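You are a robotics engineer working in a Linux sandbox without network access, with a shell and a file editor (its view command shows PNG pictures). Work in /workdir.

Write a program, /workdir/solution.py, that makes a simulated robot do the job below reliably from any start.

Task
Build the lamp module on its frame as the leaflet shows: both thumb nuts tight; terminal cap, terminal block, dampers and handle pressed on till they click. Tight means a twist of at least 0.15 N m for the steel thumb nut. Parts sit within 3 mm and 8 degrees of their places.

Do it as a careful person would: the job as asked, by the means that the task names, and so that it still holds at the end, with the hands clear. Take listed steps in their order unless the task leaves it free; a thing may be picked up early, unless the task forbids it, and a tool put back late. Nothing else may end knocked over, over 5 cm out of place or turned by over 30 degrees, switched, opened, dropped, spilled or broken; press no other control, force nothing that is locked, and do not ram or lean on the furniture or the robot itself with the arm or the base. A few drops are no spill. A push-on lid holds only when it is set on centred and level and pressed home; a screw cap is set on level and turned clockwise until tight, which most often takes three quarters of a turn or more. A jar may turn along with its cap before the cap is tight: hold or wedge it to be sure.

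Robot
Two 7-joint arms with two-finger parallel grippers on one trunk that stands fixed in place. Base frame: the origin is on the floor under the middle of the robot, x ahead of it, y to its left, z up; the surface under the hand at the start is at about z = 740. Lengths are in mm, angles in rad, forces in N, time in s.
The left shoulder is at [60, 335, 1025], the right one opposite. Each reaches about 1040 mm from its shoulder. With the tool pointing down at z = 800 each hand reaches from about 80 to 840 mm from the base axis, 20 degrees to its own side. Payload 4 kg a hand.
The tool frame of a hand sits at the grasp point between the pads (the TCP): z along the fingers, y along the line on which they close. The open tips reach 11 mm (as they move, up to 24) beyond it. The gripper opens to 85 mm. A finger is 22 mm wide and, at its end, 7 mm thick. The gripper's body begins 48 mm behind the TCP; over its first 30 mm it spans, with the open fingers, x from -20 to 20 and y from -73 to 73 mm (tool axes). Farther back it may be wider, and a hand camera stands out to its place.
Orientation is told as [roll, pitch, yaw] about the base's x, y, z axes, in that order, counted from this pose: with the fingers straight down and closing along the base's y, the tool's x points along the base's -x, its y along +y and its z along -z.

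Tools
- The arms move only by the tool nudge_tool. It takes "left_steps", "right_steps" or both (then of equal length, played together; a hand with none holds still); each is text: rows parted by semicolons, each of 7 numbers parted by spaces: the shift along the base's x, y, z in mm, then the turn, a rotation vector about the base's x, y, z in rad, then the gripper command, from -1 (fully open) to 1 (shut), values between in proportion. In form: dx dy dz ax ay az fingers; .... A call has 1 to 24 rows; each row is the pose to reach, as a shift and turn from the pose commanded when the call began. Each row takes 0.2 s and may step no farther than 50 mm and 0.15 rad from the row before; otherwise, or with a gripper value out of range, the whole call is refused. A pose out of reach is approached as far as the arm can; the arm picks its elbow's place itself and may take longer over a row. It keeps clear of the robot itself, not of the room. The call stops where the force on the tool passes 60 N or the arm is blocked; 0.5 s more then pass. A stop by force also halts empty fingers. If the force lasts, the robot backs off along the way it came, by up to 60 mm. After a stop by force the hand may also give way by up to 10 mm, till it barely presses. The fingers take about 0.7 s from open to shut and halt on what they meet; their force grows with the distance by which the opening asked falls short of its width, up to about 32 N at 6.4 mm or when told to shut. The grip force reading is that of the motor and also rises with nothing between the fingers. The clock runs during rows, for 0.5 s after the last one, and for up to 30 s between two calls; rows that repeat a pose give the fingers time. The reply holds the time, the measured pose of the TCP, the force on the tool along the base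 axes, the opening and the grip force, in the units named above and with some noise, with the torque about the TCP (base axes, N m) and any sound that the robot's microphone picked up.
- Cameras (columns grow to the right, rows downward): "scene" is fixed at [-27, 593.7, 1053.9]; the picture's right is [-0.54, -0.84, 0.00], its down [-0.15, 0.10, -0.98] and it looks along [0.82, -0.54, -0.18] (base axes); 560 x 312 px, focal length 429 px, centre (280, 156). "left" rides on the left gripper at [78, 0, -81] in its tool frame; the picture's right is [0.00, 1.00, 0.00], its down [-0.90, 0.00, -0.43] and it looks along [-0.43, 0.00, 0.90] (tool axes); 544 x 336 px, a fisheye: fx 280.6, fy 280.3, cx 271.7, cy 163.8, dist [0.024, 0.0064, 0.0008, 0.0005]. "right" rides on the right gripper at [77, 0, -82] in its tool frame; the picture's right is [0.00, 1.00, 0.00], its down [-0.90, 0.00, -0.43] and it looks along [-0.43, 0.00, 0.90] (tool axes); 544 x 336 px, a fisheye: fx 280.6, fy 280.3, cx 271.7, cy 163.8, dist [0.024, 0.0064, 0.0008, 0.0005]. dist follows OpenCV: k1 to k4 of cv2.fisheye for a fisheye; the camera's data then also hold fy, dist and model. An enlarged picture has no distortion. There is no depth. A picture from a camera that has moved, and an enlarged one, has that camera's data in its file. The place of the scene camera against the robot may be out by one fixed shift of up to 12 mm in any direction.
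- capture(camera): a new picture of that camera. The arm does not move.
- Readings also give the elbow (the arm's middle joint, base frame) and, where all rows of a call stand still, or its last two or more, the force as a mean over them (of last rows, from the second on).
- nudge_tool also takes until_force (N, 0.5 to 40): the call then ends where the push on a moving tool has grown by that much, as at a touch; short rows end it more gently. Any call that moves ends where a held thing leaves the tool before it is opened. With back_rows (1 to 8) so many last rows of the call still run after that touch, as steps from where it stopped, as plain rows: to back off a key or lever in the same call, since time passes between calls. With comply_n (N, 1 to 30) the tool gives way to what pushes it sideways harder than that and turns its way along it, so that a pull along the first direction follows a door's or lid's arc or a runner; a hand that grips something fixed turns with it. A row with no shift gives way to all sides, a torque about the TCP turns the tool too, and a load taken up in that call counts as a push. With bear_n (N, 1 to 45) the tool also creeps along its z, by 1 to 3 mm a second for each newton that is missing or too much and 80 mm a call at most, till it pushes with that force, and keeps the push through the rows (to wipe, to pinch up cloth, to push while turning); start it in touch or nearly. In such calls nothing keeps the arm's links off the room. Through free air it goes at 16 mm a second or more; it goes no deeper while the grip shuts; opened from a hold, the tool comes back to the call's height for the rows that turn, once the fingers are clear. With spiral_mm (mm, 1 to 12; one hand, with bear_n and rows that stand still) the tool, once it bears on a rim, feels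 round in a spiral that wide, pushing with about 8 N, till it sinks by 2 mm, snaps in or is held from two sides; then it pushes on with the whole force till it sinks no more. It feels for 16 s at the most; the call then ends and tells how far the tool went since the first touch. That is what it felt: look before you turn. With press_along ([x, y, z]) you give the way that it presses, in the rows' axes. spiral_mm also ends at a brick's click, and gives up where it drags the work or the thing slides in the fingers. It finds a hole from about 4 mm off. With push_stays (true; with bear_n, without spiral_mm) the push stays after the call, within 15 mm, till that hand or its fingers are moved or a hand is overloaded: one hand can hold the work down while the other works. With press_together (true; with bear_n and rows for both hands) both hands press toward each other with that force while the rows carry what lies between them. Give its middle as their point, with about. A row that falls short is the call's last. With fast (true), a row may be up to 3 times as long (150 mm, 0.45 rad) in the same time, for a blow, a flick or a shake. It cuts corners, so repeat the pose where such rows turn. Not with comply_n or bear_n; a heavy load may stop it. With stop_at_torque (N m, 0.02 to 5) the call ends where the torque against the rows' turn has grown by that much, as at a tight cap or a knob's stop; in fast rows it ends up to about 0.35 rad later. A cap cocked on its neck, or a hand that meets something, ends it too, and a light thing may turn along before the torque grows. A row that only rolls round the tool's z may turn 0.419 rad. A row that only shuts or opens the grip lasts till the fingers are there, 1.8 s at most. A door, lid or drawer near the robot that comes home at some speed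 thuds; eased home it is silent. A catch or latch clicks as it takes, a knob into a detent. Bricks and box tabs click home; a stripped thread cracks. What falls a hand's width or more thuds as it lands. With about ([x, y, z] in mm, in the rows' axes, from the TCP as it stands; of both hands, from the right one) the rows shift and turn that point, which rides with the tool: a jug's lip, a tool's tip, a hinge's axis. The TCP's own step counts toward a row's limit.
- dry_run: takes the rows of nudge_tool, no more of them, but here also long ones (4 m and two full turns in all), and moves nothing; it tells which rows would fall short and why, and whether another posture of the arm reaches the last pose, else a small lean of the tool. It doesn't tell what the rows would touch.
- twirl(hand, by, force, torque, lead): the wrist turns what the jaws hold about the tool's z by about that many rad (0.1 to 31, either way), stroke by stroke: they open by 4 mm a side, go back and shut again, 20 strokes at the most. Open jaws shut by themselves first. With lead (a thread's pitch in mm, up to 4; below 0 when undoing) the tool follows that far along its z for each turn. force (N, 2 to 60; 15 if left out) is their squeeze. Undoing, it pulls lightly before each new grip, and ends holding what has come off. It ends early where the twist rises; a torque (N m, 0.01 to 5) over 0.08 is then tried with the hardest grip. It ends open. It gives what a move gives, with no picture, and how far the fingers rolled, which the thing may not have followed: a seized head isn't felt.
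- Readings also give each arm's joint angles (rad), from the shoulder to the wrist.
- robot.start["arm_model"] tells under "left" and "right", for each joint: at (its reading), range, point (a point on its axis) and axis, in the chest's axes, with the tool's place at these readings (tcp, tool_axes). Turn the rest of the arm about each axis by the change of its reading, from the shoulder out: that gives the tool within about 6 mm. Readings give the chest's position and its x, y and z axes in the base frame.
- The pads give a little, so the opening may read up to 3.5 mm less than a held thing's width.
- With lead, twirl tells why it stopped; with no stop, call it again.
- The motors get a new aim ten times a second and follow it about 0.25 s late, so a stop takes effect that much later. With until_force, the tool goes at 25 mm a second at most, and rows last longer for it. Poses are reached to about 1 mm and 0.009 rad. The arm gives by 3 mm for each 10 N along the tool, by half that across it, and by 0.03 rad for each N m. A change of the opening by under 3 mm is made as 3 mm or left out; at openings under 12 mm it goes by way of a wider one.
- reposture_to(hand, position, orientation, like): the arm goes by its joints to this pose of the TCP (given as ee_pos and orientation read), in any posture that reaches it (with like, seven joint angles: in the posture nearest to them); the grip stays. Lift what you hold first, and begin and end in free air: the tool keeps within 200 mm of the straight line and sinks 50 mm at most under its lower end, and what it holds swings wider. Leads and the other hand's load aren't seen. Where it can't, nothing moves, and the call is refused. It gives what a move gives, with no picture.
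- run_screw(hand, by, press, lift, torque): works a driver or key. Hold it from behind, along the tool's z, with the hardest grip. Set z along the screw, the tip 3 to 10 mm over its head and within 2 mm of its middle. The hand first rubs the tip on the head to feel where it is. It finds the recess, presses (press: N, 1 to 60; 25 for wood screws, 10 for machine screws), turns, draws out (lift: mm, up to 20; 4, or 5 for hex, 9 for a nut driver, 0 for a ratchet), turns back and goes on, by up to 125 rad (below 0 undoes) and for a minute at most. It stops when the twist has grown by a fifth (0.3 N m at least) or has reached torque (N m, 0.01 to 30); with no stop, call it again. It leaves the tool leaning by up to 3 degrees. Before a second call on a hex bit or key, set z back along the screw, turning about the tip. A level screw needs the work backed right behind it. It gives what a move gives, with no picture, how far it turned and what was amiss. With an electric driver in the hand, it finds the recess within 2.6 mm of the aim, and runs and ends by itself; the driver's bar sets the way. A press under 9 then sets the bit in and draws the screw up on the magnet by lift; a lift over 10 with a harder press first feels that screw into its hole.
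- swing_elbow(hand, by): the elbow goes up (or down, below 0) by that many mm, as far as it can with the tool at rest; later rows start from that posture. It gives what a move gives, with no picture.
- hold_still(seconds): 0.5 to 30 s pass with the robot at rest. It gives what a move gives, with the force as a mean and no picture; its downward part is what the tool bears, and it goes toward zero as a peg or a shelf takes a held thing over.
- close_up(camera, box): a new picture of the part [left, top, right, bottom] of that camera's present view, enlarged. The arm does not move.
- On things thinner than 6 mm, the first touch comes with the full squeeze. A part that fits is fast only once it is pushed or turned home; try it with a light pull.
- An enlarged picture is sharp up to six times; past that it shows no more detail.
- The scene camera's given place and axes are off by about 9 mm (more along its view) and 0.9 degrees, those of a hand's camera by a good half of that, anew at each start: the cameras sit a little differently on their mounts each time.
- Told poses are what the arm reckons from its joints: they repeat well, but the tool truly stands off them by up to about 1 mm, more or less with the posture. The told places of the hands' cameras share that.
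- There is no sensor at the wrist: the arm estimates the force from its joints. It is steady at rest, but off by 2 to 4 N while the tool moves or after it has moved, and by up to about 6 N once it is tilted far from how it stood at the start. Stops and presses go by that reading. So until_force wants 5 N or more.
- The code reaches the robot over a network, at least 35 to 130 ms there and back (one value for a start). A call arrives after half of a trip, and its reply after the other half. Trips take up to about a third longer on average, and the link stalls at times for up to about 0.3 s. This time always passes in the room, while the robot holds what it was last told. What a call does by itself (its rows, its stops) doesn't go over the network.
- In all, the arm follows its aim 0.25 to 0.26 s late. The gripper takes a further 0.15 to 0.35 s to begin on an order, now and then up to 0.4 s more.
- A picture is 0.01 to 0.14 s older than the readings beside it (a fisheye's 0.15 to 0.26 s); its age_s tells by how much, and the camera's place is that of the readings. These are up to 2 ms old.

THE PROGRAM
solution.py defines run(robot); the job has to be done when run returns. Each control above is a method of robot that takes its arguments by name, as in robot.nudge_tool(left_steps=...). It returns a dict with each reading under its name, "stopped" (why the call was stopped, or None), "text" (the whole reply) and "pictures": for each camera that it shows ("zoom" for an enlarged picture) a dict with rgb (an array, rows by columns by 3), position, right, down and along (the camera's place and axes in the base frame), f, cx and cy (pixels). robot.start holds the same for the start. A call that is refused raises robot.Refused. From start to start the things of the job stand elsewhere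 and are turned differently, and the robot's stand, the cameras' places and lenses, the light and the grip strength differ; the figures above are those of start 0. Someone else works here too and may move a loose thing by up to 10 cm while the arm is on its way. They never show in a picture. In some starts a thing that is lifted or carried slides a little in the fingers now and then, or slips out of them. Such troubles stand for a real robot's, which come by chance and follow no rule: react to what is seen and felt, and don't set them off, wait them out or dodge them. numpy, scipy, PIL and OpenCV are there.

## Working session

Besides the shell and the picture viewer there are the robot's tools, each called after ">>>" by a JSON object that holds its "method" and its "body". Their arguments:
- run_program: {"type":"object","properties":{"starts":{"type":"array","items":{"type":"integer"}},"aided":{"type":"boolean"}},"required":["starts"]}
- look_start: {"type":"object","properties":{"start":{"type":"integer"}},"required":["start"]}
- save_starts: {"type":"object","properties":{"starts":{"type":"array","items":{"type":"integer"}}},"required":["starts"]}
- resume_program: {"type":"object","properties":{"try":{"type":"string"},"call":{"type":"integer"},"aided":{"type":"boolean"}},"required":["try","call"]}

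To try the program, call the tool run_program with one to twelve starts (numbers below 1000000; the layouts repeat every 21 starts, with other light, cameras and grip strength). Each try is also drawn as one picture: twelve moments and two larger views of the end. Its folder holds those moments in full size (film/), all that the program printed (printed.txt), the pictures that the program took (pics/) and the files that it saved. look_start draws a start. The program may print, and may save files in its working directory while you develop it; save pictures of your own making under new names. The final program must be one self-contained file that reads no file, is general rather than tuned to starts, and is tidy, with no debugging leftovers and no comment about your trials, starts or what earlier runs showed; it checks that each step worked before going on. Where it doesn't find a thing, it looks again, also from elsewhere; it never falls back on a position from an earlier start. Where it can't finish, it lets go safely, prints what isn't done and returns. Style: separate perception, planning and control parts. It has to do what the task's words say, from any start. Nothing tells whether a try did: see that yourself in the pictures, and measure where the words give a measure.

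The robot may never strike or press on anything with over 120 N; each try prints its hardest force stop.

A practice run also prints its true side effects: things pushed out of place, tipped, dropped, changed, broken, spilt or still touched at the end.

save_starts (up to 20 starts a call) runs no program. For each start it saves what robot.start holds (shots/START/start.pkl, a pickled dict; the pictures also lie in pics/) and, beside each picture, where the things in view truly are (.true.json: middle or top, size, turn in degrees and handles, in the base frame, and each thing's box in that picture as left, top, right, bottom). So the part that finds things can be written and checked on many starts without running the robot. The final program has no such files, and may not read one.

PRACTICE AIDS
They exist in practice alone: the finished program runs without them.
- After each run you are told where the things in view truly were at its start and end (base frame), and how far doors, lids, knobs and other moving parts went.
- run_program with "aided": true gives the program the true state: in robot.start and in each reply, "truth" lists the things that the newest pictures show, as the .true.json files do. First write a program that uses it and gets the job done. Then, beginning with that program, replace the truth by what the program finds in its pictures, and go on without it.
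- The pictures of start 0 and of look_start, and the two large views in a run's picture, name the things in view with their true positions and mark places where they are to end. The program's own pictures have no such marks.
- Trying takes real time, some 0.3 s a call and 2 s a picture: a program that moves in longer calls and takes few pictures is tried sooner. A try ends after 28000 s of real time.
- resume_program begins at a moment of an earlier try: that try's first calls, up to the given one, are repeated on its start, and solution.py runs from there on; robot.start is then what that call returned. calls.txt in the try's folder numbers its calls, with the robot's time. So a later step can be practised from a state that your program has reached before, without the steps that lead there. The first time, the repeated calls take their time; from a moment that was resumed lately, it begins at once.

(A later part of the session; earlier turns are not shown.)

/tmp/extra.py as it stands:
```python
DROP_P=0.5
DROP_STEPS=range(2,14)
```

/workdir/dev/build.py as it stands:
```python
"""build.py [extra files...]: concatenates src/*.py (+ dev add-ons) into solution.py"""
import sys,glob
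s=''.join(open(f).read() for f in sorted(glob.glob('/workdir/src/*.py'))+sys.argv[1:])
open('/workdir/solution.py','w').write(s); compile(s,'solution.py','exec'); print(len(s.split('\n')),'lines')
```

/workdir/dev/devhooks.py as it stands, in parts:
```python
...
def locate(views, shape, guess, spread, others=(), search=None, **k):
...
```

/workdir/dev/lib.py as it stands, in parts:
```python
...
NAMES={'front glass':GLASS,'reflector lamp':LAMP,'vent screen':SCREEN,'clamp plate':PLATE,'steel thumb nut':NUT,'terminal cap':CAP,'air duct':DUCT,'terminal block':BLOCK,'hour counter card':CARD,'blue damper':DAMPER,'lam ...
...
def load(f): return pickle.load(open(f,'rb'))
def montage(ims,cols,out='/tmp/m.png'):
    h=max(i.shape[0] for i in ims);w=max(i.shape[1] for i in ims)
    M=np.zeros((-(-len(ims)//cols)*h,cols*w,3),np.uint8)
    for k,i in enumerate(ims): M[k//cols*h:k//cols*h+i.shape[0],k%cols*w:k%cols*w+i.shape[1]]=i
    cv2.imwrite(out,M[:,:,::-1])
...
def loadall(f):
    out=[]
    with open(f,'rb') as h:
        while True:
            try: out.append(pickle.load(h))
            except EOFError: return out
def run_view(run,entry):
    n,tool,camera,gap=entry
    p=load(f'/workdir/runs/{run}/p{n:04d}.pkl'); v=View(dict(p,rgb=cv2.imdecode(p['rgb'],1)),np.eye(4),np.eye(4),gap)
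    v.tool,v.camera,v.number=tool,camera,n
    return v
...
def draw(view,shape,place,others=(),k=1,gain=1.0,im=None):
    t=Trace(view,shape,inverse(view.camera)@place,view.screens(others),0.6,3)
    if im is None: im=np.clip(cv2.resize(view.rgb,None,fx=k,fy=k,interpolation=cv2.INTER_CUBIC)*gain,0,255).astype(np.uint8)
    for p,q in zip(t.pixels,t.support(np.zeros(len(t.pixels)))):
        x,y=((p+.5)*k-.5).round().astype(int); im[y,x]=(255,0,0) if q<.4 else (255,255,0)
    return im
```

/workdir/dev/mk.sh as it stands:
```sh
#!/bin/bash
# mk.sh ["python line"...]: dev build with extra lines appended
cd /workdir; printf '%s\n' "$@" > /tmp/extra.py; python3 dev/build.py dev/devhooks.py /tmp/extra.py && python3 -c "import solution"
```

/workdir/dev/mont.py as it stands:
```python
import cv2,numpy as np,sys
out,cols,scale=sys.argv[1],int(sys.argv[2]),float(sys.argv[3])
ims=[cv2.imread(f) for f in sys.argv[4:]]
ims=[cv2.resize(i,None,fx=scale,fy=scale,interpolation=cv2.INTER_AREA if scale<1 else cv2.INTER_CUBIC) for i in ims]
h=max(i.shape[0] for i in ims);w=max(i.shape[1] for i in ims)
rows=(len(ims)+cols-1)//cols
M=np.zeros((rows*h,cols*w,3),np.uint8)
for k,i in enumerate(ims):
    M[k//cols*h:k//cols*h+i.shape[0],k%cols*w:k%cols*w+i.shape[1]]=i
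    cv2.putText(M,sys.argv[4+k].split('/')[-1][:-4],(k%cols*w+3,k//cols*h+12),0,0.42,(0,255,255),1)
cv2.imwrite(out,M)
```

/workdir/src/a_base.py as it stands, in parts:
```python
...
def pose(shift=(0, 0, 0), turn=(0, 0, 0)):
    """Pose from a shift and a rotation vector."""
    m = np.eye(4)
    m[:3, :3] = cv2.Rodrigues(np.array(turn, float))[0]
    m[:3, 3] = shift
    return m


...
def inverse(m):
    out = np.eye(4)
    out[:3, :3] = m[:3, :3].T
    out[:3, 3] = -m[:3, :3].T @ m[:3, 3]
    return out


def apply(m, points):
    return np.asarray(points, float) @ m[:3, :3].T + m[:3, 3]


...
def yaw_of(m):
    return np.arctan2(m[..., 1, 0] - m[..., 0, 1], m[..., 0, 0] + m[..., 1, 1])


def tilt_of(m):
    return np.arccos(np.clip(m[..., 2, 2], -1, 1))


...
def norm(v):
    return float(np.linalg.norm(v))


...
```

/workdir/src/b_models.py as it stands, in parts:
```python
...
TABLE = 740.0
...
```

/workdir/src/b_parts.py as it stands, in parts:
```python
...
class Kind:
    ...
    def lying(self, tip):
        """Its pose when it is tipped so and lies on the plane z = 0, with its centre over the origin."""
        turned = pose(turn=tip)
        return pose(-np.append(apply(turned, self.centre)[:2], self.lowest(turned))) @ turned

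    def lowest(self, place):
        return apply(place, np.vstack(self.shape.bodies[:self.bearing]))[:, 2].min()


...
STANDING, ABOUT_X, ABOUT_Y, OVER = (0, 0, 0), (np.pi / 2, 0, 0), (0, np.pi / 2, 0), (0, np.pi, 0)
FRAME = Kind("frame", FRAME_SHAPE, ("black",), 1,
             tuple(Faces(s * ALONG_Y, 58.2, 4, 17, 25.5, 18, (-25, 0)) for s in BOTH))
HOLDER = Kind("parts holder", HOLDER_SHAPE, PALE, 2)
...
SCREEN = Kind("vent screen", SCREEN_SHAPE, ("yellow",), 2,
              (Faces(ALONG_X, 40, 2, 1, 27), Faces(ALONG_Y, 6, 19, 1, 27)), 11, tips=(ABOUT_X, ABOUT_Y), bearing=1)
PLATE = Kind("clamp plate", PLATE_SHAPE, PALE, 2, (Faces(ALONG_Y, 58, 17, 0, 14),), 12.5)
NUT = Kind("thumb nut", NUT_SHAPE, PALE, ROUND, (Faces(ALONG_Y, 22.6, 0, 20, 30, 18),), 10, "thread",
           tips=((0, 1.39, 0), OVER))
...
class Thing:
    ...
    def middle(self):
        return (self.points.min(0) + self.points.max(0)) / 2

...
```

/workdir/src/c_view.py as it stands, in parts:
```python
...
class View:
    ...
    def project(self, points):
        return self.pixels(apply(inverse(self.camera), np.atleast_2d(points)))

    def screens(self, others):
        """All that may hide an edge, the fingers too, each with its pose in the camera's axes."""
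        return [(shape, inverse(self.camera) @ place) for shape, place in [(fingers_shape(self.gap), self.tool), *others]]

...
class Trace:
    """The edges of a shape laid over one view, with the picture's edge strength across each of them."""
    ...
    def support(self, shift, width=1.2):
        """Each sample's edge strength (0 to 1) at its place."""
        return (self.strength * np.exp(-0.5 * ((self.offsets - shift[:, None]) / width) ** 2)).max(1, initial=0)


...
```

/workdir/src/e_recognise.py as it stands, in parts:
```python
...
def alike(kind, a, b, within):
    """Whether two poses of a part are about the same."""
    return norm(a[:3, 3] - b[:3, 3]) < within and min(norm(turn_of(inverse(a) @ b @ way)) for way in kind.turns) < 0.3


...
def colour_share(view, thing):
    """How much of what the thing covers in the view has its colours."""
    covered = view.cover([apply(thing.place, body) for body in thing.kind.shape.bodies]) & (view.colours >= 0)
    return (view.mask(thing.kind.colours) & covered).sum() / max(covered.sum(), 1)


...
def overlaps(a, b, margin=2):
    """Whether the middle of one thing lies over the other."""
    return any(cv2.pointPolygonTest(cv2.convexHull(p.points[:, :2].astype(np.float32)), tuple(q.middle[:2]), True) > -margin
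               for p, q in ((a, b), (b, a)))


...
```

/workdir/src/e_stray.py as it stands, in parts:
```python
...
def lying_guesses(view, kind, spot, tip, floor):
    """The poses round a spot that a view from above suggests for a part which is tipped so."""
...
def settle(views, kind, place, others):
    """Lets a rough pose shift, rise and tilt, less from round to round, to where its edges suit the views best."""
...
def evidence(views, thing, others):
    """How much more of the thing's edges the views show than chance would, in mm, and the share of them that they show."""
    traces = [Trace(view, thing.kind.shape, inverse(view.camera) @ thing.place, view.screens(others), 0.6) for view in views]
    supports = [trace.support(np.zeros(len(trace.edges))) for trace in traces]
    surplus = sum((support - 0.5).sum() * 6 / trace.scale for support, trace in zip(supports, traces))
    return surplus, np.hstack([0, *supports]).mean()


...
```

```bash
cd /workdir; cat > dev/s2.py <<'E'
# builds /tmp/strays_set.pkl: every find_stray call with the true place of a not yet recorded part of that kind near the lead
exec(open('/workdir/dev/lib.py').read())
KINDS={k.name:k for k in [FRAME,HOLDER,*NAMES.values()]}
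out=[]
for run in sorted(glob.glob('/workdir/runs/02[0-9]_*')):
    try: S=loadall(run+'/strays.pkl'); T=dict(loadall(run+'/truths.pkl'))
    except FileNotFoundError: continue
    for s in S:
        kind=KINDS[s['lead'][0]]; lead=Thing(kind,s['lead'][1]); things=[Thing(KINDS[n],p) for n,p in s['things']]
        tr={tuple(t['centre']):t for n in range(s['n']-14,s['n']+1) for t in T.get(n,[]) if NAMES.get(t['name']) is kind}
        tr=[t for c,t in tr.items() if all(norm(np.array(c)-o.middle)>9 for o in things if o.kind is kind)]
        tr=sorted(tr,key=lambda t:norm(np.array(t['centre'][:2])-lead.middle[:2]))
        d=norm(np.array(tr[0]['centre'][:2])-lead.middle[:2]) if tr else 999
        s.update(run=run.split('/')[-1],truth=tr[0] if d<45 else None,d=d); out.append(s)
        f=s['found'] is not None and Thing(kind,s['found']).middle
        ok=(f is not False and d<45 and norm(f-tr[0]['centre'])<4)
        if d<45 or f is not False: print(len(out)-1,s['run'][-2:],s['n'],kind.name,'lead',lead.middle.round(),'d%.0f'%d,tr and (tr[0]['centre'],tr[0]['tilt']),'OK' if ok else ('MISS' if f is False else 'WRONG %s'%f.round())) if not ok else 0
pickle.dump(out,open('/tmp/strays_set.pkl','wb')); print(len(out))
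E
python3 dev/s2.py
```

```text
1 43 314 lamp lead [728. 138. 768.] d1 ([728.0, 137.0, 773.0], 12) WRONG [724. 139. 771.]
15 48 555 thumb nut lead [543. 247. 755.] d1 ([543.0, 246.0, 755.0], 0) MISS
16 48 571 thumb nut lead [543. 247. 755.] d1 ([543.0, 246.0, 755.0], 0) MISS
17 48 588 thumb nut lead [543. 247. 786.] d1 ([543.0, 246.0, 755.0], 0) MISS
19 48 747 thumb nut lead [643.  86. 855.] d3 ([644.0, 84.0, 784.0], 0) MISS
24 48 829 thumb nut lead [622. 116. 755.] d39 ([644.0, 84.0, 784.0], 0) MISS
26 48 853 thumb nut lead [620.  68. 755.] d29 ([644.0, 84.0, 784.0], 0) MISS
31 48 942 thumb nut lead [640. 122. 755.] d38 ([644.0, 84.0, 784.0], 0) MISS
32 48 959 thumb nut lead [654.  35. 755.] d50 ([644.0, 84.0, 784.0], 0) WRONG [662.  58. 759.]
33 48 1058 thumb nut lead [662.  58. 760.] d32 ([644.0, 84.0, 784.0], 0) MISS
36 48 1106 thumb nut lead [622. 116. 755.] d39 ([644.0, 84.0, 784.0], 0) MISS
38 48 1141 thumb nut lead [620.  69. 755.] d29 ([644.0, 84.0, 784.0], 0) MISS
43 48 1208 thumb nut lead [640. 122. 755.] d38 ([644.0, 84.0, 784.0], 0) MISS
44 48 1225 thumb nut lead [647.  78. 755.] d6 ([644.0, 84.0, 784.0], 0) WRONG [663.  67. 760.]
45 48 1323 thumb nut lead [663.  67. 761.] d26 ([644.0, 84.0, 784.0], 0) WRONG [663.  67. 762.]
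46 48 1548 terminal block lead [573. -34. 787.] d31 ([542.0, -31.0, 752.0], 90) MISS
47 48 1567 terminal block lead [573. -34. 751.] d31 ([542.0, -31.0, 752.0], 90) MISS
48 48 1586 terminal block lead [539. -28. 752.] d5 ([542.0, -31.0, 752.0], 90) MISS
53 48 1666 terminal block lead [1036. -191.  752.] d519 ([542.0, -31.0, 752.0], 90) WRONG [1022. -218.  754.]
56 48 1854 terminal block lead [536. -36. 752.] d1 ([536.0, -36.0, 752.0], 90) MISS
57 48 1955 terminal block lead [536. -36. 752.] d1 ([536.0, -36.0, 752.0], 90) MISS
58 48 1974 terminal block lead [535. -34. 752.] d2 ([536.0, -36.0, 752.0], 90) MISS
59 48 1993 terminal block lead [535. -35. 752.] d2 ([536.0, -36.0, 752.0], 90) MISS
60 48 2012 terminal block lead [544. -30. 752.] d10 ([536.0, -36.0, 752.0], 90) MISS
65 48 2080 terminal block lead [982. -73. 752.] d447 ([536.0, -36.0, 752.0], 90) WRONG [958. -57. 763.]
66 48 2255 damper lead [689. -69. 748.] d1 ([689.0, -68.0, 747.0], 90) MISS
154 49 391 thumb nut lead [674. -25. 755.] d12 ([684.0, -31.0, 759.0], 88) MISS
156 49 426 thumb nut lead [689. -35. 755.] d6 ([684.0, -31.0, 759.0], 88) MISS
161 49 503 thumb nut lead [650.  75. 755.] d111 ([684.0, -31.0, 759.0], 88) WRONG [653.  49. 756.]
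162 49 601 thumb nut lead [653.  49. 756.] d86 ([684.0, -31.0, 759.0], 88) WRONG [664.  42. 767.]
163 49 699 thumb nut lead [663.  42. 767.] d76 ([684.0, -31.0, 759.0], 88) WRONG [663.  42. 767.]
165 49 1241 air duct lead [518.  10. 755.] d2 ([520.0, 10.0, 756.0], 0) MISS
166 49 1260 air duct lead [518.  10. 756.] d2 ([520.0, 10.0, 756.0], 0) MISS
167 49 1279 air duct lead [520.  10. 756.] d0 ([520.0, 10.0, 756.0], 0) MISS
169 49 1315 air duct lead [520.  -2. 756.] d12 ([520.0, 10.0, 756.0], 0) MISS
192 49 1739 air duct lead [518.  10. 755.] d2 ([520.0, 10.0, 756.0], 0) MISS
193 49 1758 air duct lead [518.  10. 756.] d2 ([520.0, 10.0, 756.0], 0) MISS
231 51 511 vent screen lead [520.  -6. 753.] d999 [] WRONG [520.  -5. 754.]
234 51 965 terminal cap lead [746. 153. 748.] d0 ([746.0, 153.0, 748.0], 0) MISS
243 52 425 clamp plate lead [674.  91. 847.] d6 ([675.0, 97.0, 762.0], 19) WRONG [674.  95. 757.]
250 52 1334 handle lead [ 575. -237.  759.] d999 [] WRONG [ 575. -237.  760.]
270 55 533 thumb nut lead [581. 115. 755.] d1 ([580.0, 115.0, 755.0], 0) MISS
271 55 552 thumb nut lead [581. 116. 755.] d1 ([580.0, 115.0, 755.0], 0) MISS
272 55 571 thumb nut lead [580. 115. 755.] d0 ([580.0, 115.0, 755.0], 0) MISS
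273 55 586 thumb nut lead [717. 106. 795.] d137 ([580.0, 115.0, 755.0], 0) WRONG [705.  71. 755.]
274 55 686 thumb nut lead [581. 115. 755.] d1 ([580.0, 115.0, 755.0], 0) MISS
275 55 705 thumb nut lead [581. 115. 755.] d1 ([580.0, 115.0, 755.0], 0) MISS
276 55 722 thumb nut lead [706.  71. 755.] d133 ([580.0, 115.0, 755.0], 0) WRONG [714.  67. 773.]
277 55 822 thumb nut lead [581. 115. 755.] d1 ([580.0, 115.0, 755.0], 0) MISS
278 55 841 thumb nut lead [581. 115. 755.] d1 ([580.0, 115.0, 755.0], 0) MISS
279 55 858 thumb nut lead [715.  67. 773.] d143 ([580.0, 115.0, 755.0], 0) WRONG [713.  78. 772.]
280 55 953 thumb nut lead [645. 316. 755.] d1 ([644.0, 316.0, 755.0], 0) MISS
282 55 1198 thumb nut lead [581. 116. 755.] d2 ([580.0, 115.0, 755.0], 0) MISS
283 55 1217 thumb nut lead [581. 114. 784.] d0 ([581.0, 114.0, 785.0], 0) MISS
286 55 1267 thumb nut lead [738.  94. 755.] d158 ([581.0, 114.0, 785.0], 0) WRONG [721.  73. 756.]
287 55 1367 thumb nut lead [581. 117. 755.] d2 ([580.0, 115.0, 755.0], 0) MISS
288 55 1384 thumb nut lead [722.  73. 756.] d147 ([581.0, 114.0, 785.0], 0) WRONG [702.  64. 758.]
289 55 1482 thumb nut lead [702.  64. 758.] d131 ([581.0, 114.0, 785.0], 0) WRONG [718.  76. 765.]
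304 55 3679 damper lead [595. 176. 748.] d0 ([595.0, 176.0, 748.0], 0) WRONG [616. 166. 747.]
309
```

```bash
cd /workdir; cat > dev/s3.py <<'E'
# details of chosen stray cases: fit from the true pose, with overlays
exec(open('/workdir/dev/lib.py').read())
KINDS={k.name:k for k in [FRAME,HOLDER,*NAMES.values()]}
S=load('/tmp/strays_set.pkl'); ims=[]
for i in map(int,sys.argv[1:]):
    s=S[i]; kind=KINDS[s['lead'][0]]; lead=Thing(kind,s['lead'][1]); things=[Thing(KINDS[n],p) for n,p in s['things']]
    views=[run_view(s['run'],e) for e in s['views']]; t=s['truth']; c=np.array(t['centre'])
    others = [thing.solid for thing in things if norm(thing.middle[:2] - c[:2]) < 130]
    best=None
    for tip in [STANDING,*kind.tips]:
        if abs(np.degrees(norm(tip))-t['tilt'])>30: continue
        for _,g in lying_guesses(views[0],kind,c,tip,t['foot_top_z'][0]):
            th=Thing(kind,settle(views,kind,g,others)); e=evidence(views,th,others)
            if best is None or e[0]>best[0][0]: best=(e,th)
    e,th=best
    print(i,kind.name,t['centre'],t['tilt'],'fit',th.middle.round(1),np.degrees(tilt_of(th.place)).round(),'ev',np.round(e,2),'per view',[round(evidence([v],th,others)[1],2) for v in views],'colour',[round(colour_share(v,th),2) for v in views],'low',round(kind.lowest(th.place),1))
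    for k in range(5):
        if k>=len(views): ims.append(np.zeros((10,10,3),np.uint8)); continue
        v=views[k]; p=v.project(c)[0]; r=int(28*v.focal[0]/norm(v.camera[:3,3]-c)); z=max(1,round(130/r))
        im=draw(v,kind.shape,th.place,others,k=z)
        ims.append(cv2.resize(cv2.getRectSubPix(im,(2*r*z,2*r*z),tuple(map(float,p*z))),(260,260),interpolation=cv2.INTER_AREA))
montage(ims,5)
E
OMP_NUM_THREADS=1 python3 dev/s3.py 15 19 48 57 66
```

```text
15 thumb nut [543.0, 246.0, 755.0] 0 fit [543.3 247.6 754.6] 0.0 ev [-6.02  0.5 ] per view [np.float64(0.62), np.float64(0.68), np.float64(0.47), np.float64(0.51), np.float64(0.25)] colour [np.float64(0.93), np.float64(0.69), np.float64(0.54), np.float64(0.56), np.float64(0.67)] low 739.5
19 thumb nut [644.0, 84.0, 784.0] 0 fit [643.9  85.6 783.5] 1.0 ev [-0.01  0.5 ] per view [np.float64(0.52), np.float64(0.37), np.float64(0.57), np.float64(0.52), np.float64(0.46)] colour [np.float64(0.94), np.float64(0.86), np.float64(0.73), np.float64(0.66), np.float64(0.65)] low 768.4
48 terminal block [542.0, -31.0, 752.0] 90 fit [541.9 -29.8 751.3] 90.0 ev [-1.82  0.5 ] per view [np.float64(0.19), np.float64(0.62), np.float64(0.69), np.float64(0.58), np.float64(0.31)] colour [np.float64(0.92), np.float64(0.94), np.float64(0.98), np.float64(0.69), np.float64(0.84)] low 739.0
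57 terminal block [536.0, -36.0, 752.0] 90 fit [535.7 -35.2 751.4] 88.0 ev [-59.92   0.41] per view [np.float64(0.33), np.float64(0.38), np.float64(0.49), np.float64(0.68), np.float64(0.26)] colour [np.float64(0.92), np.float64(0.74), np.float64(0.95), np.float64(0.92), np.float64(0.83)] low 739.0
66 damper [689.0, -68.0, 747.0] 90 fit [688.8 -66.9 746.3] 88.0 ev [-4.89  0.46] per view [np.float64(0.17), np.float64(0.63), np.float64(0.49), np.float64(0.68)] colour [np.float64(0.87), np.float64(0.95), np.float64(0.96), np.float64(0.98)] low 738.6
```

View /tmp/m.png

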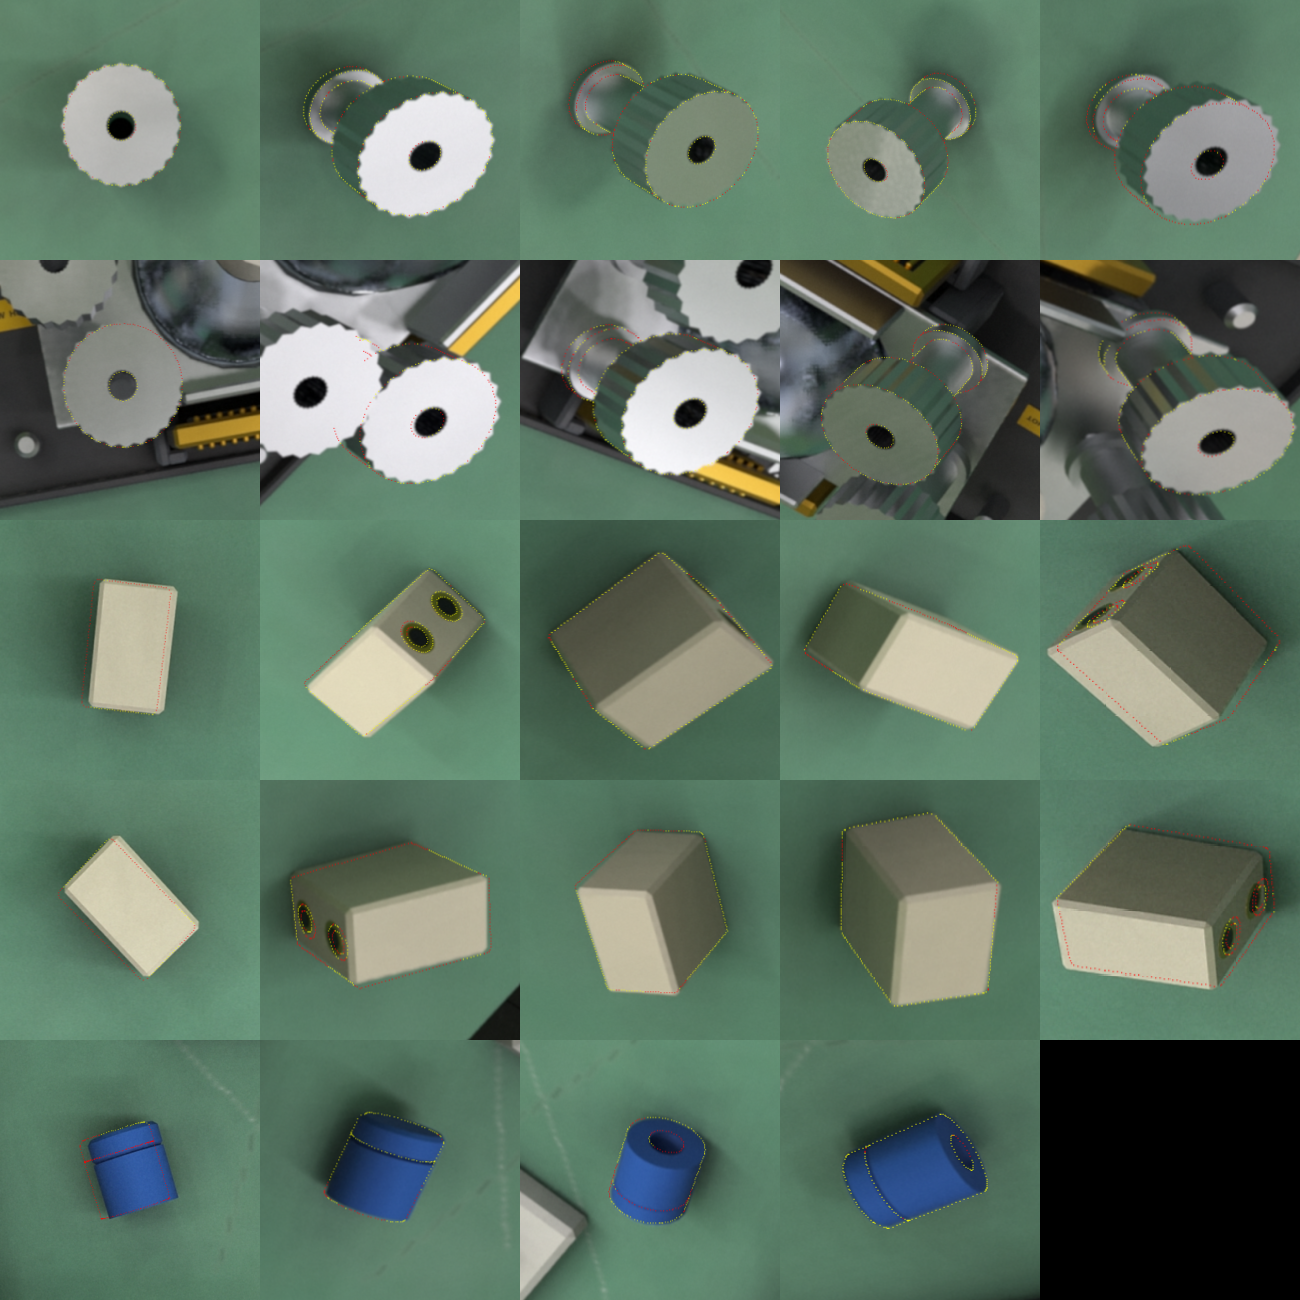

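```bash
cd /workdir; cat > dev/s4.py <<'E'
# caches settled candidates with their features for each stray case: s4.py part nparts
exec(open('/workdir/dev/lib.py').read())
KINDS={k.name:k for k in [FRAME,HOLDER,*NAMES.values()]}
S=load('/tmp/strays_set.pkl'); part,parts=map(int,sys.argv[1:3]); out={}
rng=np.random.default_rng(0)
sel=[i for i,s in enumerate(S) if (s['truth'] and s['d']<30) or s['found'] is not None or rng.random()<0.3]
def depth_in(points,solids):
    return max([-(apply(inverse(place),points)@pl[:,:3].T+pl[:,3]).max(1).min() for shape,place in solids for pl in shape.planes]+[-99])
for i in sel[part::parts]:
    s=S[i]; kind=KINDS[s['lead'][0]]; lead=Thing(kind,s['lead'][1]); things=[Thing(KINDS[n],p) for n,p in s['things']]
    views=[run_view(s['run'],e) for e in s['views']]; spot=lead.middle; t0=time.time()
    others = [thing.solid for thing in things if norm(thing.middle[:2] - spot[:2]) < 130]
    floors={0}|{{FRAME:14,HOLDER:14,PLATE:28}.get(t.kind,0) for t in things if overlaps(t,lead,20)}
    tips = [STANDING, *kind.tips]
    if len(floors)>1: tips += [tuple(share * np.array(tip)) for tip in kind.tips if tip != OVER for share in (0.5, 1.5)]
    guesses = [g for tip in tips for floor in floors for g in lying_guesses(views[0], kind, spot, tip, TABLE + floor)]
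    C=[]
    for _, place in [(1, lead.place)] + sorted(guesses, key=lambda guess: -guess[0])[:20]:
        th=Thing(kind,settle(views,kind,place,others)); raw=evidence(views,th,others)
        C.append(dict(place=th.place,raw=raw))
    C.sort(key=lambda c:-c['raw'][1]); K=[]
    for c in C:
        if len(K)<8 and not any(alike(kind,c['place'],k['place'],1.5) for k in K): K.append(c)
    for c in K:
        th=Thing(kind,c['place']); ev=[]
        for v in views:
            p=locate([v],kind.shape,th.place,[.8,.8,.8,.01,.01,.01],others,about=pose(th.middle),reach_mm=2.4)[0]
            tr=Trace(v,kind.shape,inverse(v.camera)@p,v.screens(others),.6); free=Trace(v,kind.shape,inverse(v.camera)@p,[],.6)
            ev.append((tr.support(np.zeros(len(tr.edges))).sum(),len(tr.edges),len(free.edges),tr.scale,colour_share(v,th),norm(p[:3,3]-th.place[:3,3])))
        inner=np.vstack([np.vstack([b,(b+b.mean(0))/2]) for b in kind.shape.bodies])
        c.update(ev=np.array(ev),depth=depth_in(apply(th.place,inner),others),low=kind.lowest(th.place),middle=th.middle,
                 new=all(norm(th.middle - o.middle) > 8 for o in things if o.kind is kind))
    out[i]=K; pickle.dump(out,open(f'/tmp/cands{part}.pkl','wb')); print(i,len(sel),'%.0fs'%(time.time()-t0),flush=True)
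E
(OMP_NUM_THREADS=1 python3 dev/s4.py 0 2 > /tmp/c0.txt 2>&1 & OMP_NUM_THREADS=1 python3 dev/s4.py 1 2 > /tmp/c1.txt 2>&1 &) ; sleep 60; tail -3 /tmp/c0.txt /tmp/c1.txt; dev/mk.sh
```

```text
2215 linestail: option used in invalid context -- 3
```

```bash
sleep 560; tail -n 2 /tmp/c0.txt; tail -n 2 /tmp/c1.txt
```

```text
225 182 8s
229 182 11s
246 182 4s
248 182 14s
```

```bash
cd /workdir; sleep 200; tail -qn 1 /tmp/c0.txt /tmp/c1.txt; cat > dev/s5.py <<'E'
exec(open('/workdir/dev/lib.py').read())
KINDS={k.name:k for k in [FRAME,HOLDER,*NAMES.values()]}
S=load('/tmp/strays_set.pkl'); C={**load('/tmp/cands0.pkl'),**load('/tmp/cands1.pkl')}
rows=[]
for i in sorted(C):
    s=S[i]; t=s['truth']; kind=KINDS[s['lead'][0]]; best={}
    for c in C[i]:
        ev=c['ev']; sup=ev[:,0].sum()/(ev[:,1].sum()+1); sur=((ev[:,0]-.5*ev[:,1])*6/ev[:,3]).sum(); vis=ev[:,1].sum()/(ev[:,2].sum()+1)
        tilt=np.degrees(tilt_of(c['place']))
        if kind is SCREEN: tilt=min(tilt,180-tilt)
        ok=bool(t) and norm(c['middle'][:2]-t['centre'][:2])<6 and abs(c['middle'][2]-t['centre'][2])<6.5 and abs(tilt-(min(t['tilt'],180-t['tilt']) if kind is SCREEN else t['tilt']))<15
        if not c['new'] or c['low']<TABLE-3.5 or ev[0,4]<.25: 
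            if not ok: continue
        r=(sur,sup,c['raw'][1],vis,c['depth'],ev[0,4],c['middle'].round(),round(tilt))
        if ok not in best or sur>best[ok][0]: best[ok]=r
    f=lambda r: '-' if r is None else 'sur %4.0f sup %.2f raw %.2f vis %.2f dep %4.1f col %.2f'%r[:6]
    g,b=best.get(True),best.get(False)
    if (t and s['d']<30 and (g is None or g[1]<.62 or g[4]>1.5 or (b and b[0]>g[0]))) or (g is None and b and b[1]>.5):
        print(i,kind.name[-6:],'d%.0f'%s['d'],'T' if t else '',t and t['tilt'] or '','| good',f(g),'| bad',f(b),b and b[6:] or '')
E
python3 dev/s5.py | sed 's/array//; s/np.float64//g'
```

```text
289 182 9s
306 182 9s
5  glass d1 T 180 | good sur  165 sup 0.74 raw 0.65 vis 1.00 dep -35.1 col 0.97 | bad sur  578 sup 0.84 raw 0.69 vis 1.00 dep -35.2 col 0.97 (([608., 234., 745.]), 0)
26 mb nut d29 T  | good - | bad sur   -7 sup 0.44 raw 0.40 vis 0.13 dep  3.1 col 0.41 (([644.,  60., 757.]), 88)
32 mb nut d50   | good - | bad sur   10 sup 0.72 raw 0.63 vis 0.04 dep  6.6 col 0.76 (([662.,  55., 756.]), 13)
33 mb nut d32 T  | good - | bad sur    6 sup 0.77 raw 0.71 vis 0.02 dep 11.8 col 0.94 (([672.,  55., 770.]), 69)
38 mb nut d29 T  | good - | bad sur  -10 sup 0.39 raw 0.38 vis 0.10 dep  4.4 col 0.29 (([646.,  61., 752.]), 71)
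44 mb nut d6 T  | good - | bad sur    5 sup 0.63 raw 0.58 vis 0.03 dep 11.0 col 0.64 (([663.,  67., 760.]), 43)
53  block d519   | good - | bad sur    7 sup 0.53 raw 0.52 vis 1.00 dep -99.0 col 0.29 (([1022., -218.,  754.]), 164)
54  block d0 T 90 | good sur  185 sup 0.76 raw 0.52 vis 1.00 dep -91.8 col 0.96 | bad sur  194 sup 0.84 raw 0.52 vis 1.00 dep -91.8 col 0.92 (([541., -30., 752.]), 180)
65  block d447   | good - | bad sur   20 sup 0.58 raw 0.59 vis 1.00 dep -99.0 col 0.39 (([958., -57., 763.]), 172)
102 handle d775   | good - | bad sur    9 sup 0.52 raw 0.50 vis 1.00 dep -99.0 col 0.37 (([ 965., -110.,  769.]), 68)
154 mb nut d12 T 88 | good - | bad sur -174 sup 0.29 raw 0.29 vis 0.77 dep  2.9 col 0.48 (([676., -35., 754.]), 45)
156 mb nut d6 T 88 | good - | bad sur -161 sup 0.32 raw 0.30 vis 0.79 dep  3.0 col 0.48 (([676., -36., 755.]), 44)
161 mb nut d111   | good - | bad sur    2 sup 0.57 raw 0.59 vis 0.03 dep 12.6 col 0.70 (([677.,  51., 763.]), 29)
162 mb nut d86   | good - | bad sur   11 sup 0.64 raw 0.55 vis 0.07 dep  7.7 col 0.68 (([673.,  38., 758.]), 17)
163 mb nut d76   | good - | bad sur   10 sup 0.64 raw 0.62 vis 0.06 dep  8.2 col 0.93 (([662.,  41., 763.]), 102)
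231 screen d999   | good - | bad sur 1170 sup 0.76 raw 0.60 vis 1.00 dep -76.3 col 0.95 (([520.,  -5., 754.]), 1)
243  plate d6 T 19 | good - | bad sur  892 sup 0.80 raw 0.75 vis 0.96 dep -2.7 col 0.68 (([674.,  95., 755.]), 19)
250 handle d999   | good - | bad sur  585 sup 0.92 raw 0.64 vis 1.00 dep -99.0 col 0.95 (([ 575., -237.,  759.]), 180)
273 mb nut d137   | good - | bad sur    1 sup 0.55 raw 0.50 vis 0.02 dep  7.4 col 0.78 (([703.,  76., 758.]), 124)
276 mb nut d133   | good - | bad sur    3 sup 0.73 raw 0.52 vis 0.01 dep 12.4 col 0.87 (([723.,  69., 771.]), 39)
279 mb nut d143   | good - | bad sur    2 sup 0.74 raw 0.74 vis 0.00 dep 12.2 col 0.79 (([713.,  78., 772.]), 40)
282 mb nut d2 T  | good sur   -3 sup 0.49 raw 0.35 vis 1.00 dep -84.2 col 0.91 | bad sur -407 sup 0.14 raw 0.12 vis 1.00 dep -77.1 col 0.73 (([583., 113., 755.]), 84)
286 mb nut d158   | good - | bad sur    1 sup 0.52 raw 0.39 vis 0.03 dep  8.4 col 0.82 (([724.,  71., 759.]), 9)
287 mb nut d2 T  | good sur    3 sup 0.50 raw 0.34 vis 1.00 dep -84.4 col 0.90 | bad sur -426 sup 0.15 raw 0.12 vis 1.00 dep -80.3 col 0.62 (([579., 116., 756.]), 111)
288 mb nut d147   | good - | bad sur    2 sup 0.61 raw 0.63 vis 0.01 dep  5.6 col 0.76 (([702.,  64., 758.]), 71)
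289 mb nut d131   | good - | bad sur    1 sup 0.58 raw 0.57 vis 0.01 dep 10.1 col 0.83 (([718.,  76., 765.]), 78)
304 damper d0 T  | good sur  168 sup 0.87 raw 0.50 vis 1.00 dep -99.0 col 0.94 | bad sur  202 sup 0.87 raw 0.52 vis 1.00 dep -99.0 col 0.94 (([616., 166., 747.]), 91)
```

```bash
cd /workdir; cat > /tmp/z.py <<'E'
exec(open('/workdir/dev/lib.py').read())
KINDS={k.name:k for k in [FRAME,HOLDER,*NAMES.values()]}
S=load('/tmp/strays_set.pkl'); C={**load('/tmp/cands0.pkl'),**load('/tmp/cands1.pkl')}
import collections
G=collections.defaultdict(list);B=collections.defaultdict(list)
for i in sorted(C):
    s=S[i]; t=s['truth']; kind=KINDS[s['lead'][0]]; g=[];b=[]
    for c in C[i]:
        ev=c['ev']; sup=ev[:,0].sum()/(ev[:,1].sum()+1); vis=ev[:,1].sum()/(ev[:,2].sum()+1)
        if not c['new'] or c['low']<TABLE-3.5 or ev[0,4]<.25 or vis<.4: continue
        near=bool(t) and norm(c['middle'][:2]-t['centre'][:2])<25
        (g if near else b).append((round(sup,2),round(c['depth'],1),round(vis,2),i))
    if g: G[kind.name].append(max(g))
    if b: B[kind.name].append(max(b))
for k in G: print(k,'good',[(float(x[0]),x[3]) for x in sorted(G[k])[:7]],'maxdepth',max(x[1] for x in G[k]),'minvis',min(x[2] for x in G[k]),'\n     bad',[(float(x[0]),x[3]) for x in sorted(B[k])[::-1][:6]])
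E
python3 /tmp/z.py; sed -i 's/if abs(np.degrees(norm(tip))-t\[.tilt.\])>30: continue/if abs(np.degrees(norm(tip))-t["tilt"])>30: continue/' dev/s3.py; OMP_NUM_THREADS=1 python3 dev/s3.py 5 54 156 | sed 's/np.float64//g'
```

```text
front glass good [(0.83, 9), (0.84, 0), (0.84, 5)] maxdepth 1.3 minvis 1.0 
     bad []
lamp good [(0.76, 6), (0.76, 10), (0.77, 7), (0.78, 11), (0.78, 1)] maxdepth -1.4 minvis 1.0 
     bad []
vent screen good [(0.71, 3), (0.73, 4), (0.75, 8), (0.81, 2), (0.82, 13), (0.85, 230), (0.85, 229)] maxdepth 0.9 minvis 0.96 
     bad [(0.76, 231)]
clamp plate good [(0.7, 269), (0.76, 14), (0.77, 232), (0.8, 243)] maxdepth 0.1 minvis 0.9 
     bad []
thumb nut good [(0.19, 43), (0.29, 154), (0.32, 156), (0.49, 282), (0.5, 287), (0.64, 254), (0.65, 283)] maxdepth 3.8 minvis 0.54 
     bad [(0.41, 41), (0.32, 273), (0.09, 159)]
terminal block good [(0.71, 46), (0.74, 59), (0.76, 57), (0.79, 60), (0.8, 58), (0.81, 55), (0.82, 56)] maxdepth -5.9 minvis 1.0 
     bad [(0.58, 65), (0.53, 53), (0.14, 218)]
damper good [(0.73, 67), (0.76, 66), (0.83, 248), (0.86, 305), (0.86, 69), (0.87, 299), (0.87, 300)] maxdepth 0.9 minvis 0.76 
     bad []
air duct good [(0.7, 169), (0.71, 192), (0.71, 193), (0.71, 165), (0.72, 164), (0.72, 290), (0.76, 259)] maxdepth -0.1 minvis 0.95 
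     bad [(0.42, 174), (0.33, 175), (0.23, 206), (0.21, 202), (0.17, 195), (0.11, 198)]
handle good [(0.89, 306), (0.89, 307), (0.89, 308), (0.92, 226), (0.92, 268), (0.93, 225), (0.93, 252)] maxdepth 0.0 minvis 0.98 
     bad [(0.92, 250), (0.52, 102), (0.45, 101), (0.44, 128)]
terminal cap good [(0.81, 256), (0.92, 235)] maxdepth 0.7 minvis 0.88 
     bad []
hour counter card good [(0.82, 262), (0.84, 296), (0.86, 238), (0.9, 298), (0.9, 297), (0.9, 236), (0.91, 261)] maxdepth -10.0 minvis 1.0 
     bad [(0.26, 236)]
5 front glass [607.0, 234.0, 745.0] 180 fit [607.9 233.6 744.7] 180.0 ev [107.33   0.65] per view [(0.68), (0.63), (0.52), (0.7), (0.72)] colour [(0.97), (0.81), (0.79), (0.81), (0.81)] low 739.5
54 terminal block [542.0, -31.0, 752.0] 90 fit [541.1 -30.5 752.3] 90.0 ev [14.11  0.5 ] per view [(0.26), (0.39), (0.69), (0.49), (0.64)] colour [(0.92), (0.89), (0.97), (0.69), (0.9)] low 740.2
156 thumb nut [684.0, -31.0, 759.0] 88 fit [675.2 -37.6 742.8] 104.0 ev [-148.77    0.25] per view [(0.16), (0.35), (0.23), (0.18), (0.37)] colour [(0.49), (0.48), (0.05), (0.15), (0.26)] low 730.0
```

View /tmp/m.png

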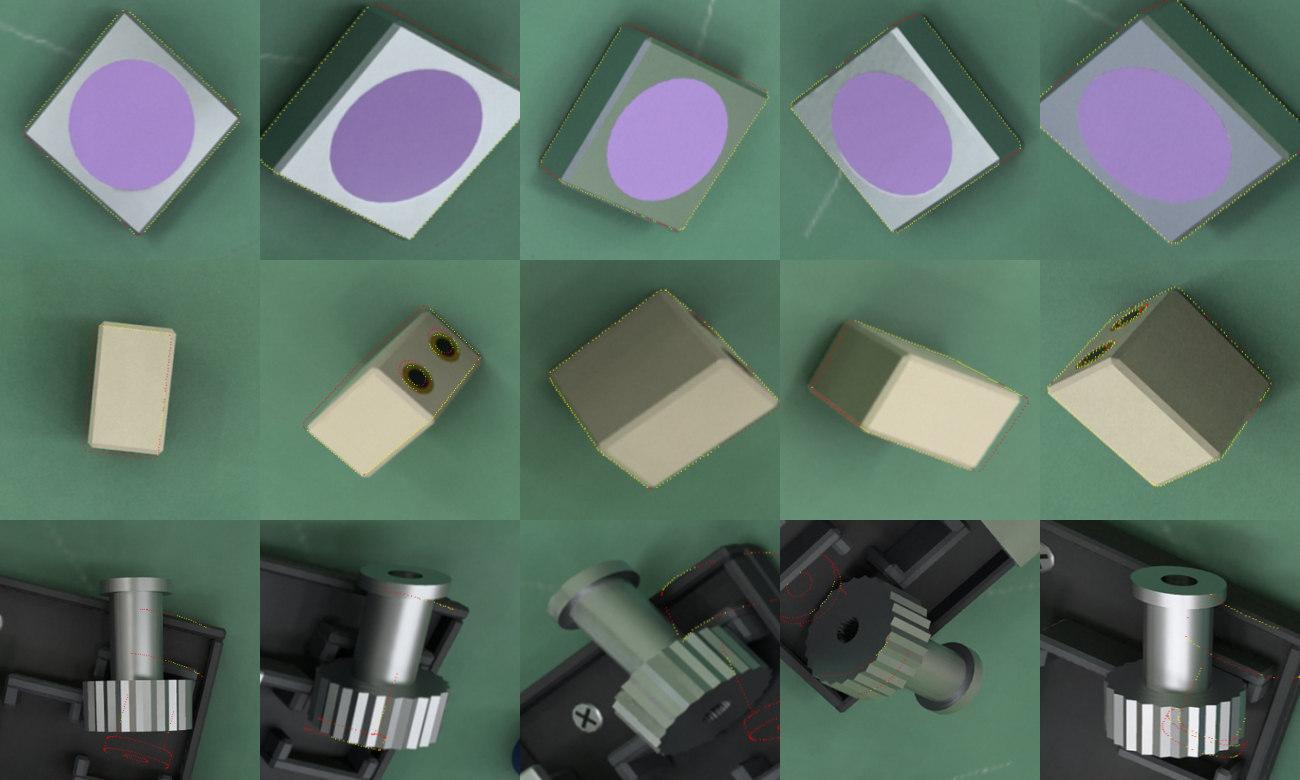

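```bash
cd /workdir; cat > /tmp/z.py <<'E'
exec(open('/workdir/dev/lib.py').read())
KINDS={k.name:k for k in [FRAME,HOLDER,*NAMES.values()]}
S=load('/tmp/strays_set.pkl'); s=S[156]; kind=NUT; things=[Thing(KINDS[n],p) for n,p in s['things']]
views=[run_view(s['run'],e) for e in s['views']]; v=views[0]; lead=Thing(kind,s['lead'][1])
ims=[]
pal=np.array([(0,150,0),(0,0,0),(128,128,128),(255,240,200),(200,150,255),(0,0,255),(255,0,0),(255,128,0),(255,255,0),(0,80,0),(255,0,255)],np.uint8)
ims.append(pal[v.colours]); ims.append(np.clip(np.linalg.norm(v.edge_field,axis=2)*255,0,255).astype(np.uint8)[...,None].repeat(3,2))
for floor in (0,14):
    G=lying_guesses(v,kind,lead.middle,kind.tips[0],TABLE+floor); im=v.rgb.copy()
    for sc,p in G: print(floor,round(sc,3),Thing(kind,p).middle.round(),round(yaw_of(p@inverse(kind.lying(kind.tips[0]))),2)); draw(v,kind.shape,p,im=im)
    ims.append(im)
montage(ims,4)
E
OMP_NUM_THREADS=1 python3 /tmp/z.py; python3 dev/mont.py /tmp/m2.png 1 0.7 /tmp/m.png
```

```text
0 0.191 [667. -33. 752.] 2.88
0 0.186 [687. -19. 752.] 1.57
0 0.17 [670. -32. 752.] -1.83
0 0.165 [678. -35. 752.] -1.44
14 0.19 [670. -31. 766.] 2.88
14 0.171 [672. -31. 766.] -1.83
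14 0.17 [687. -16. 766.] 1.57
14 0.169 [680. -31. 766.] 1.31
```

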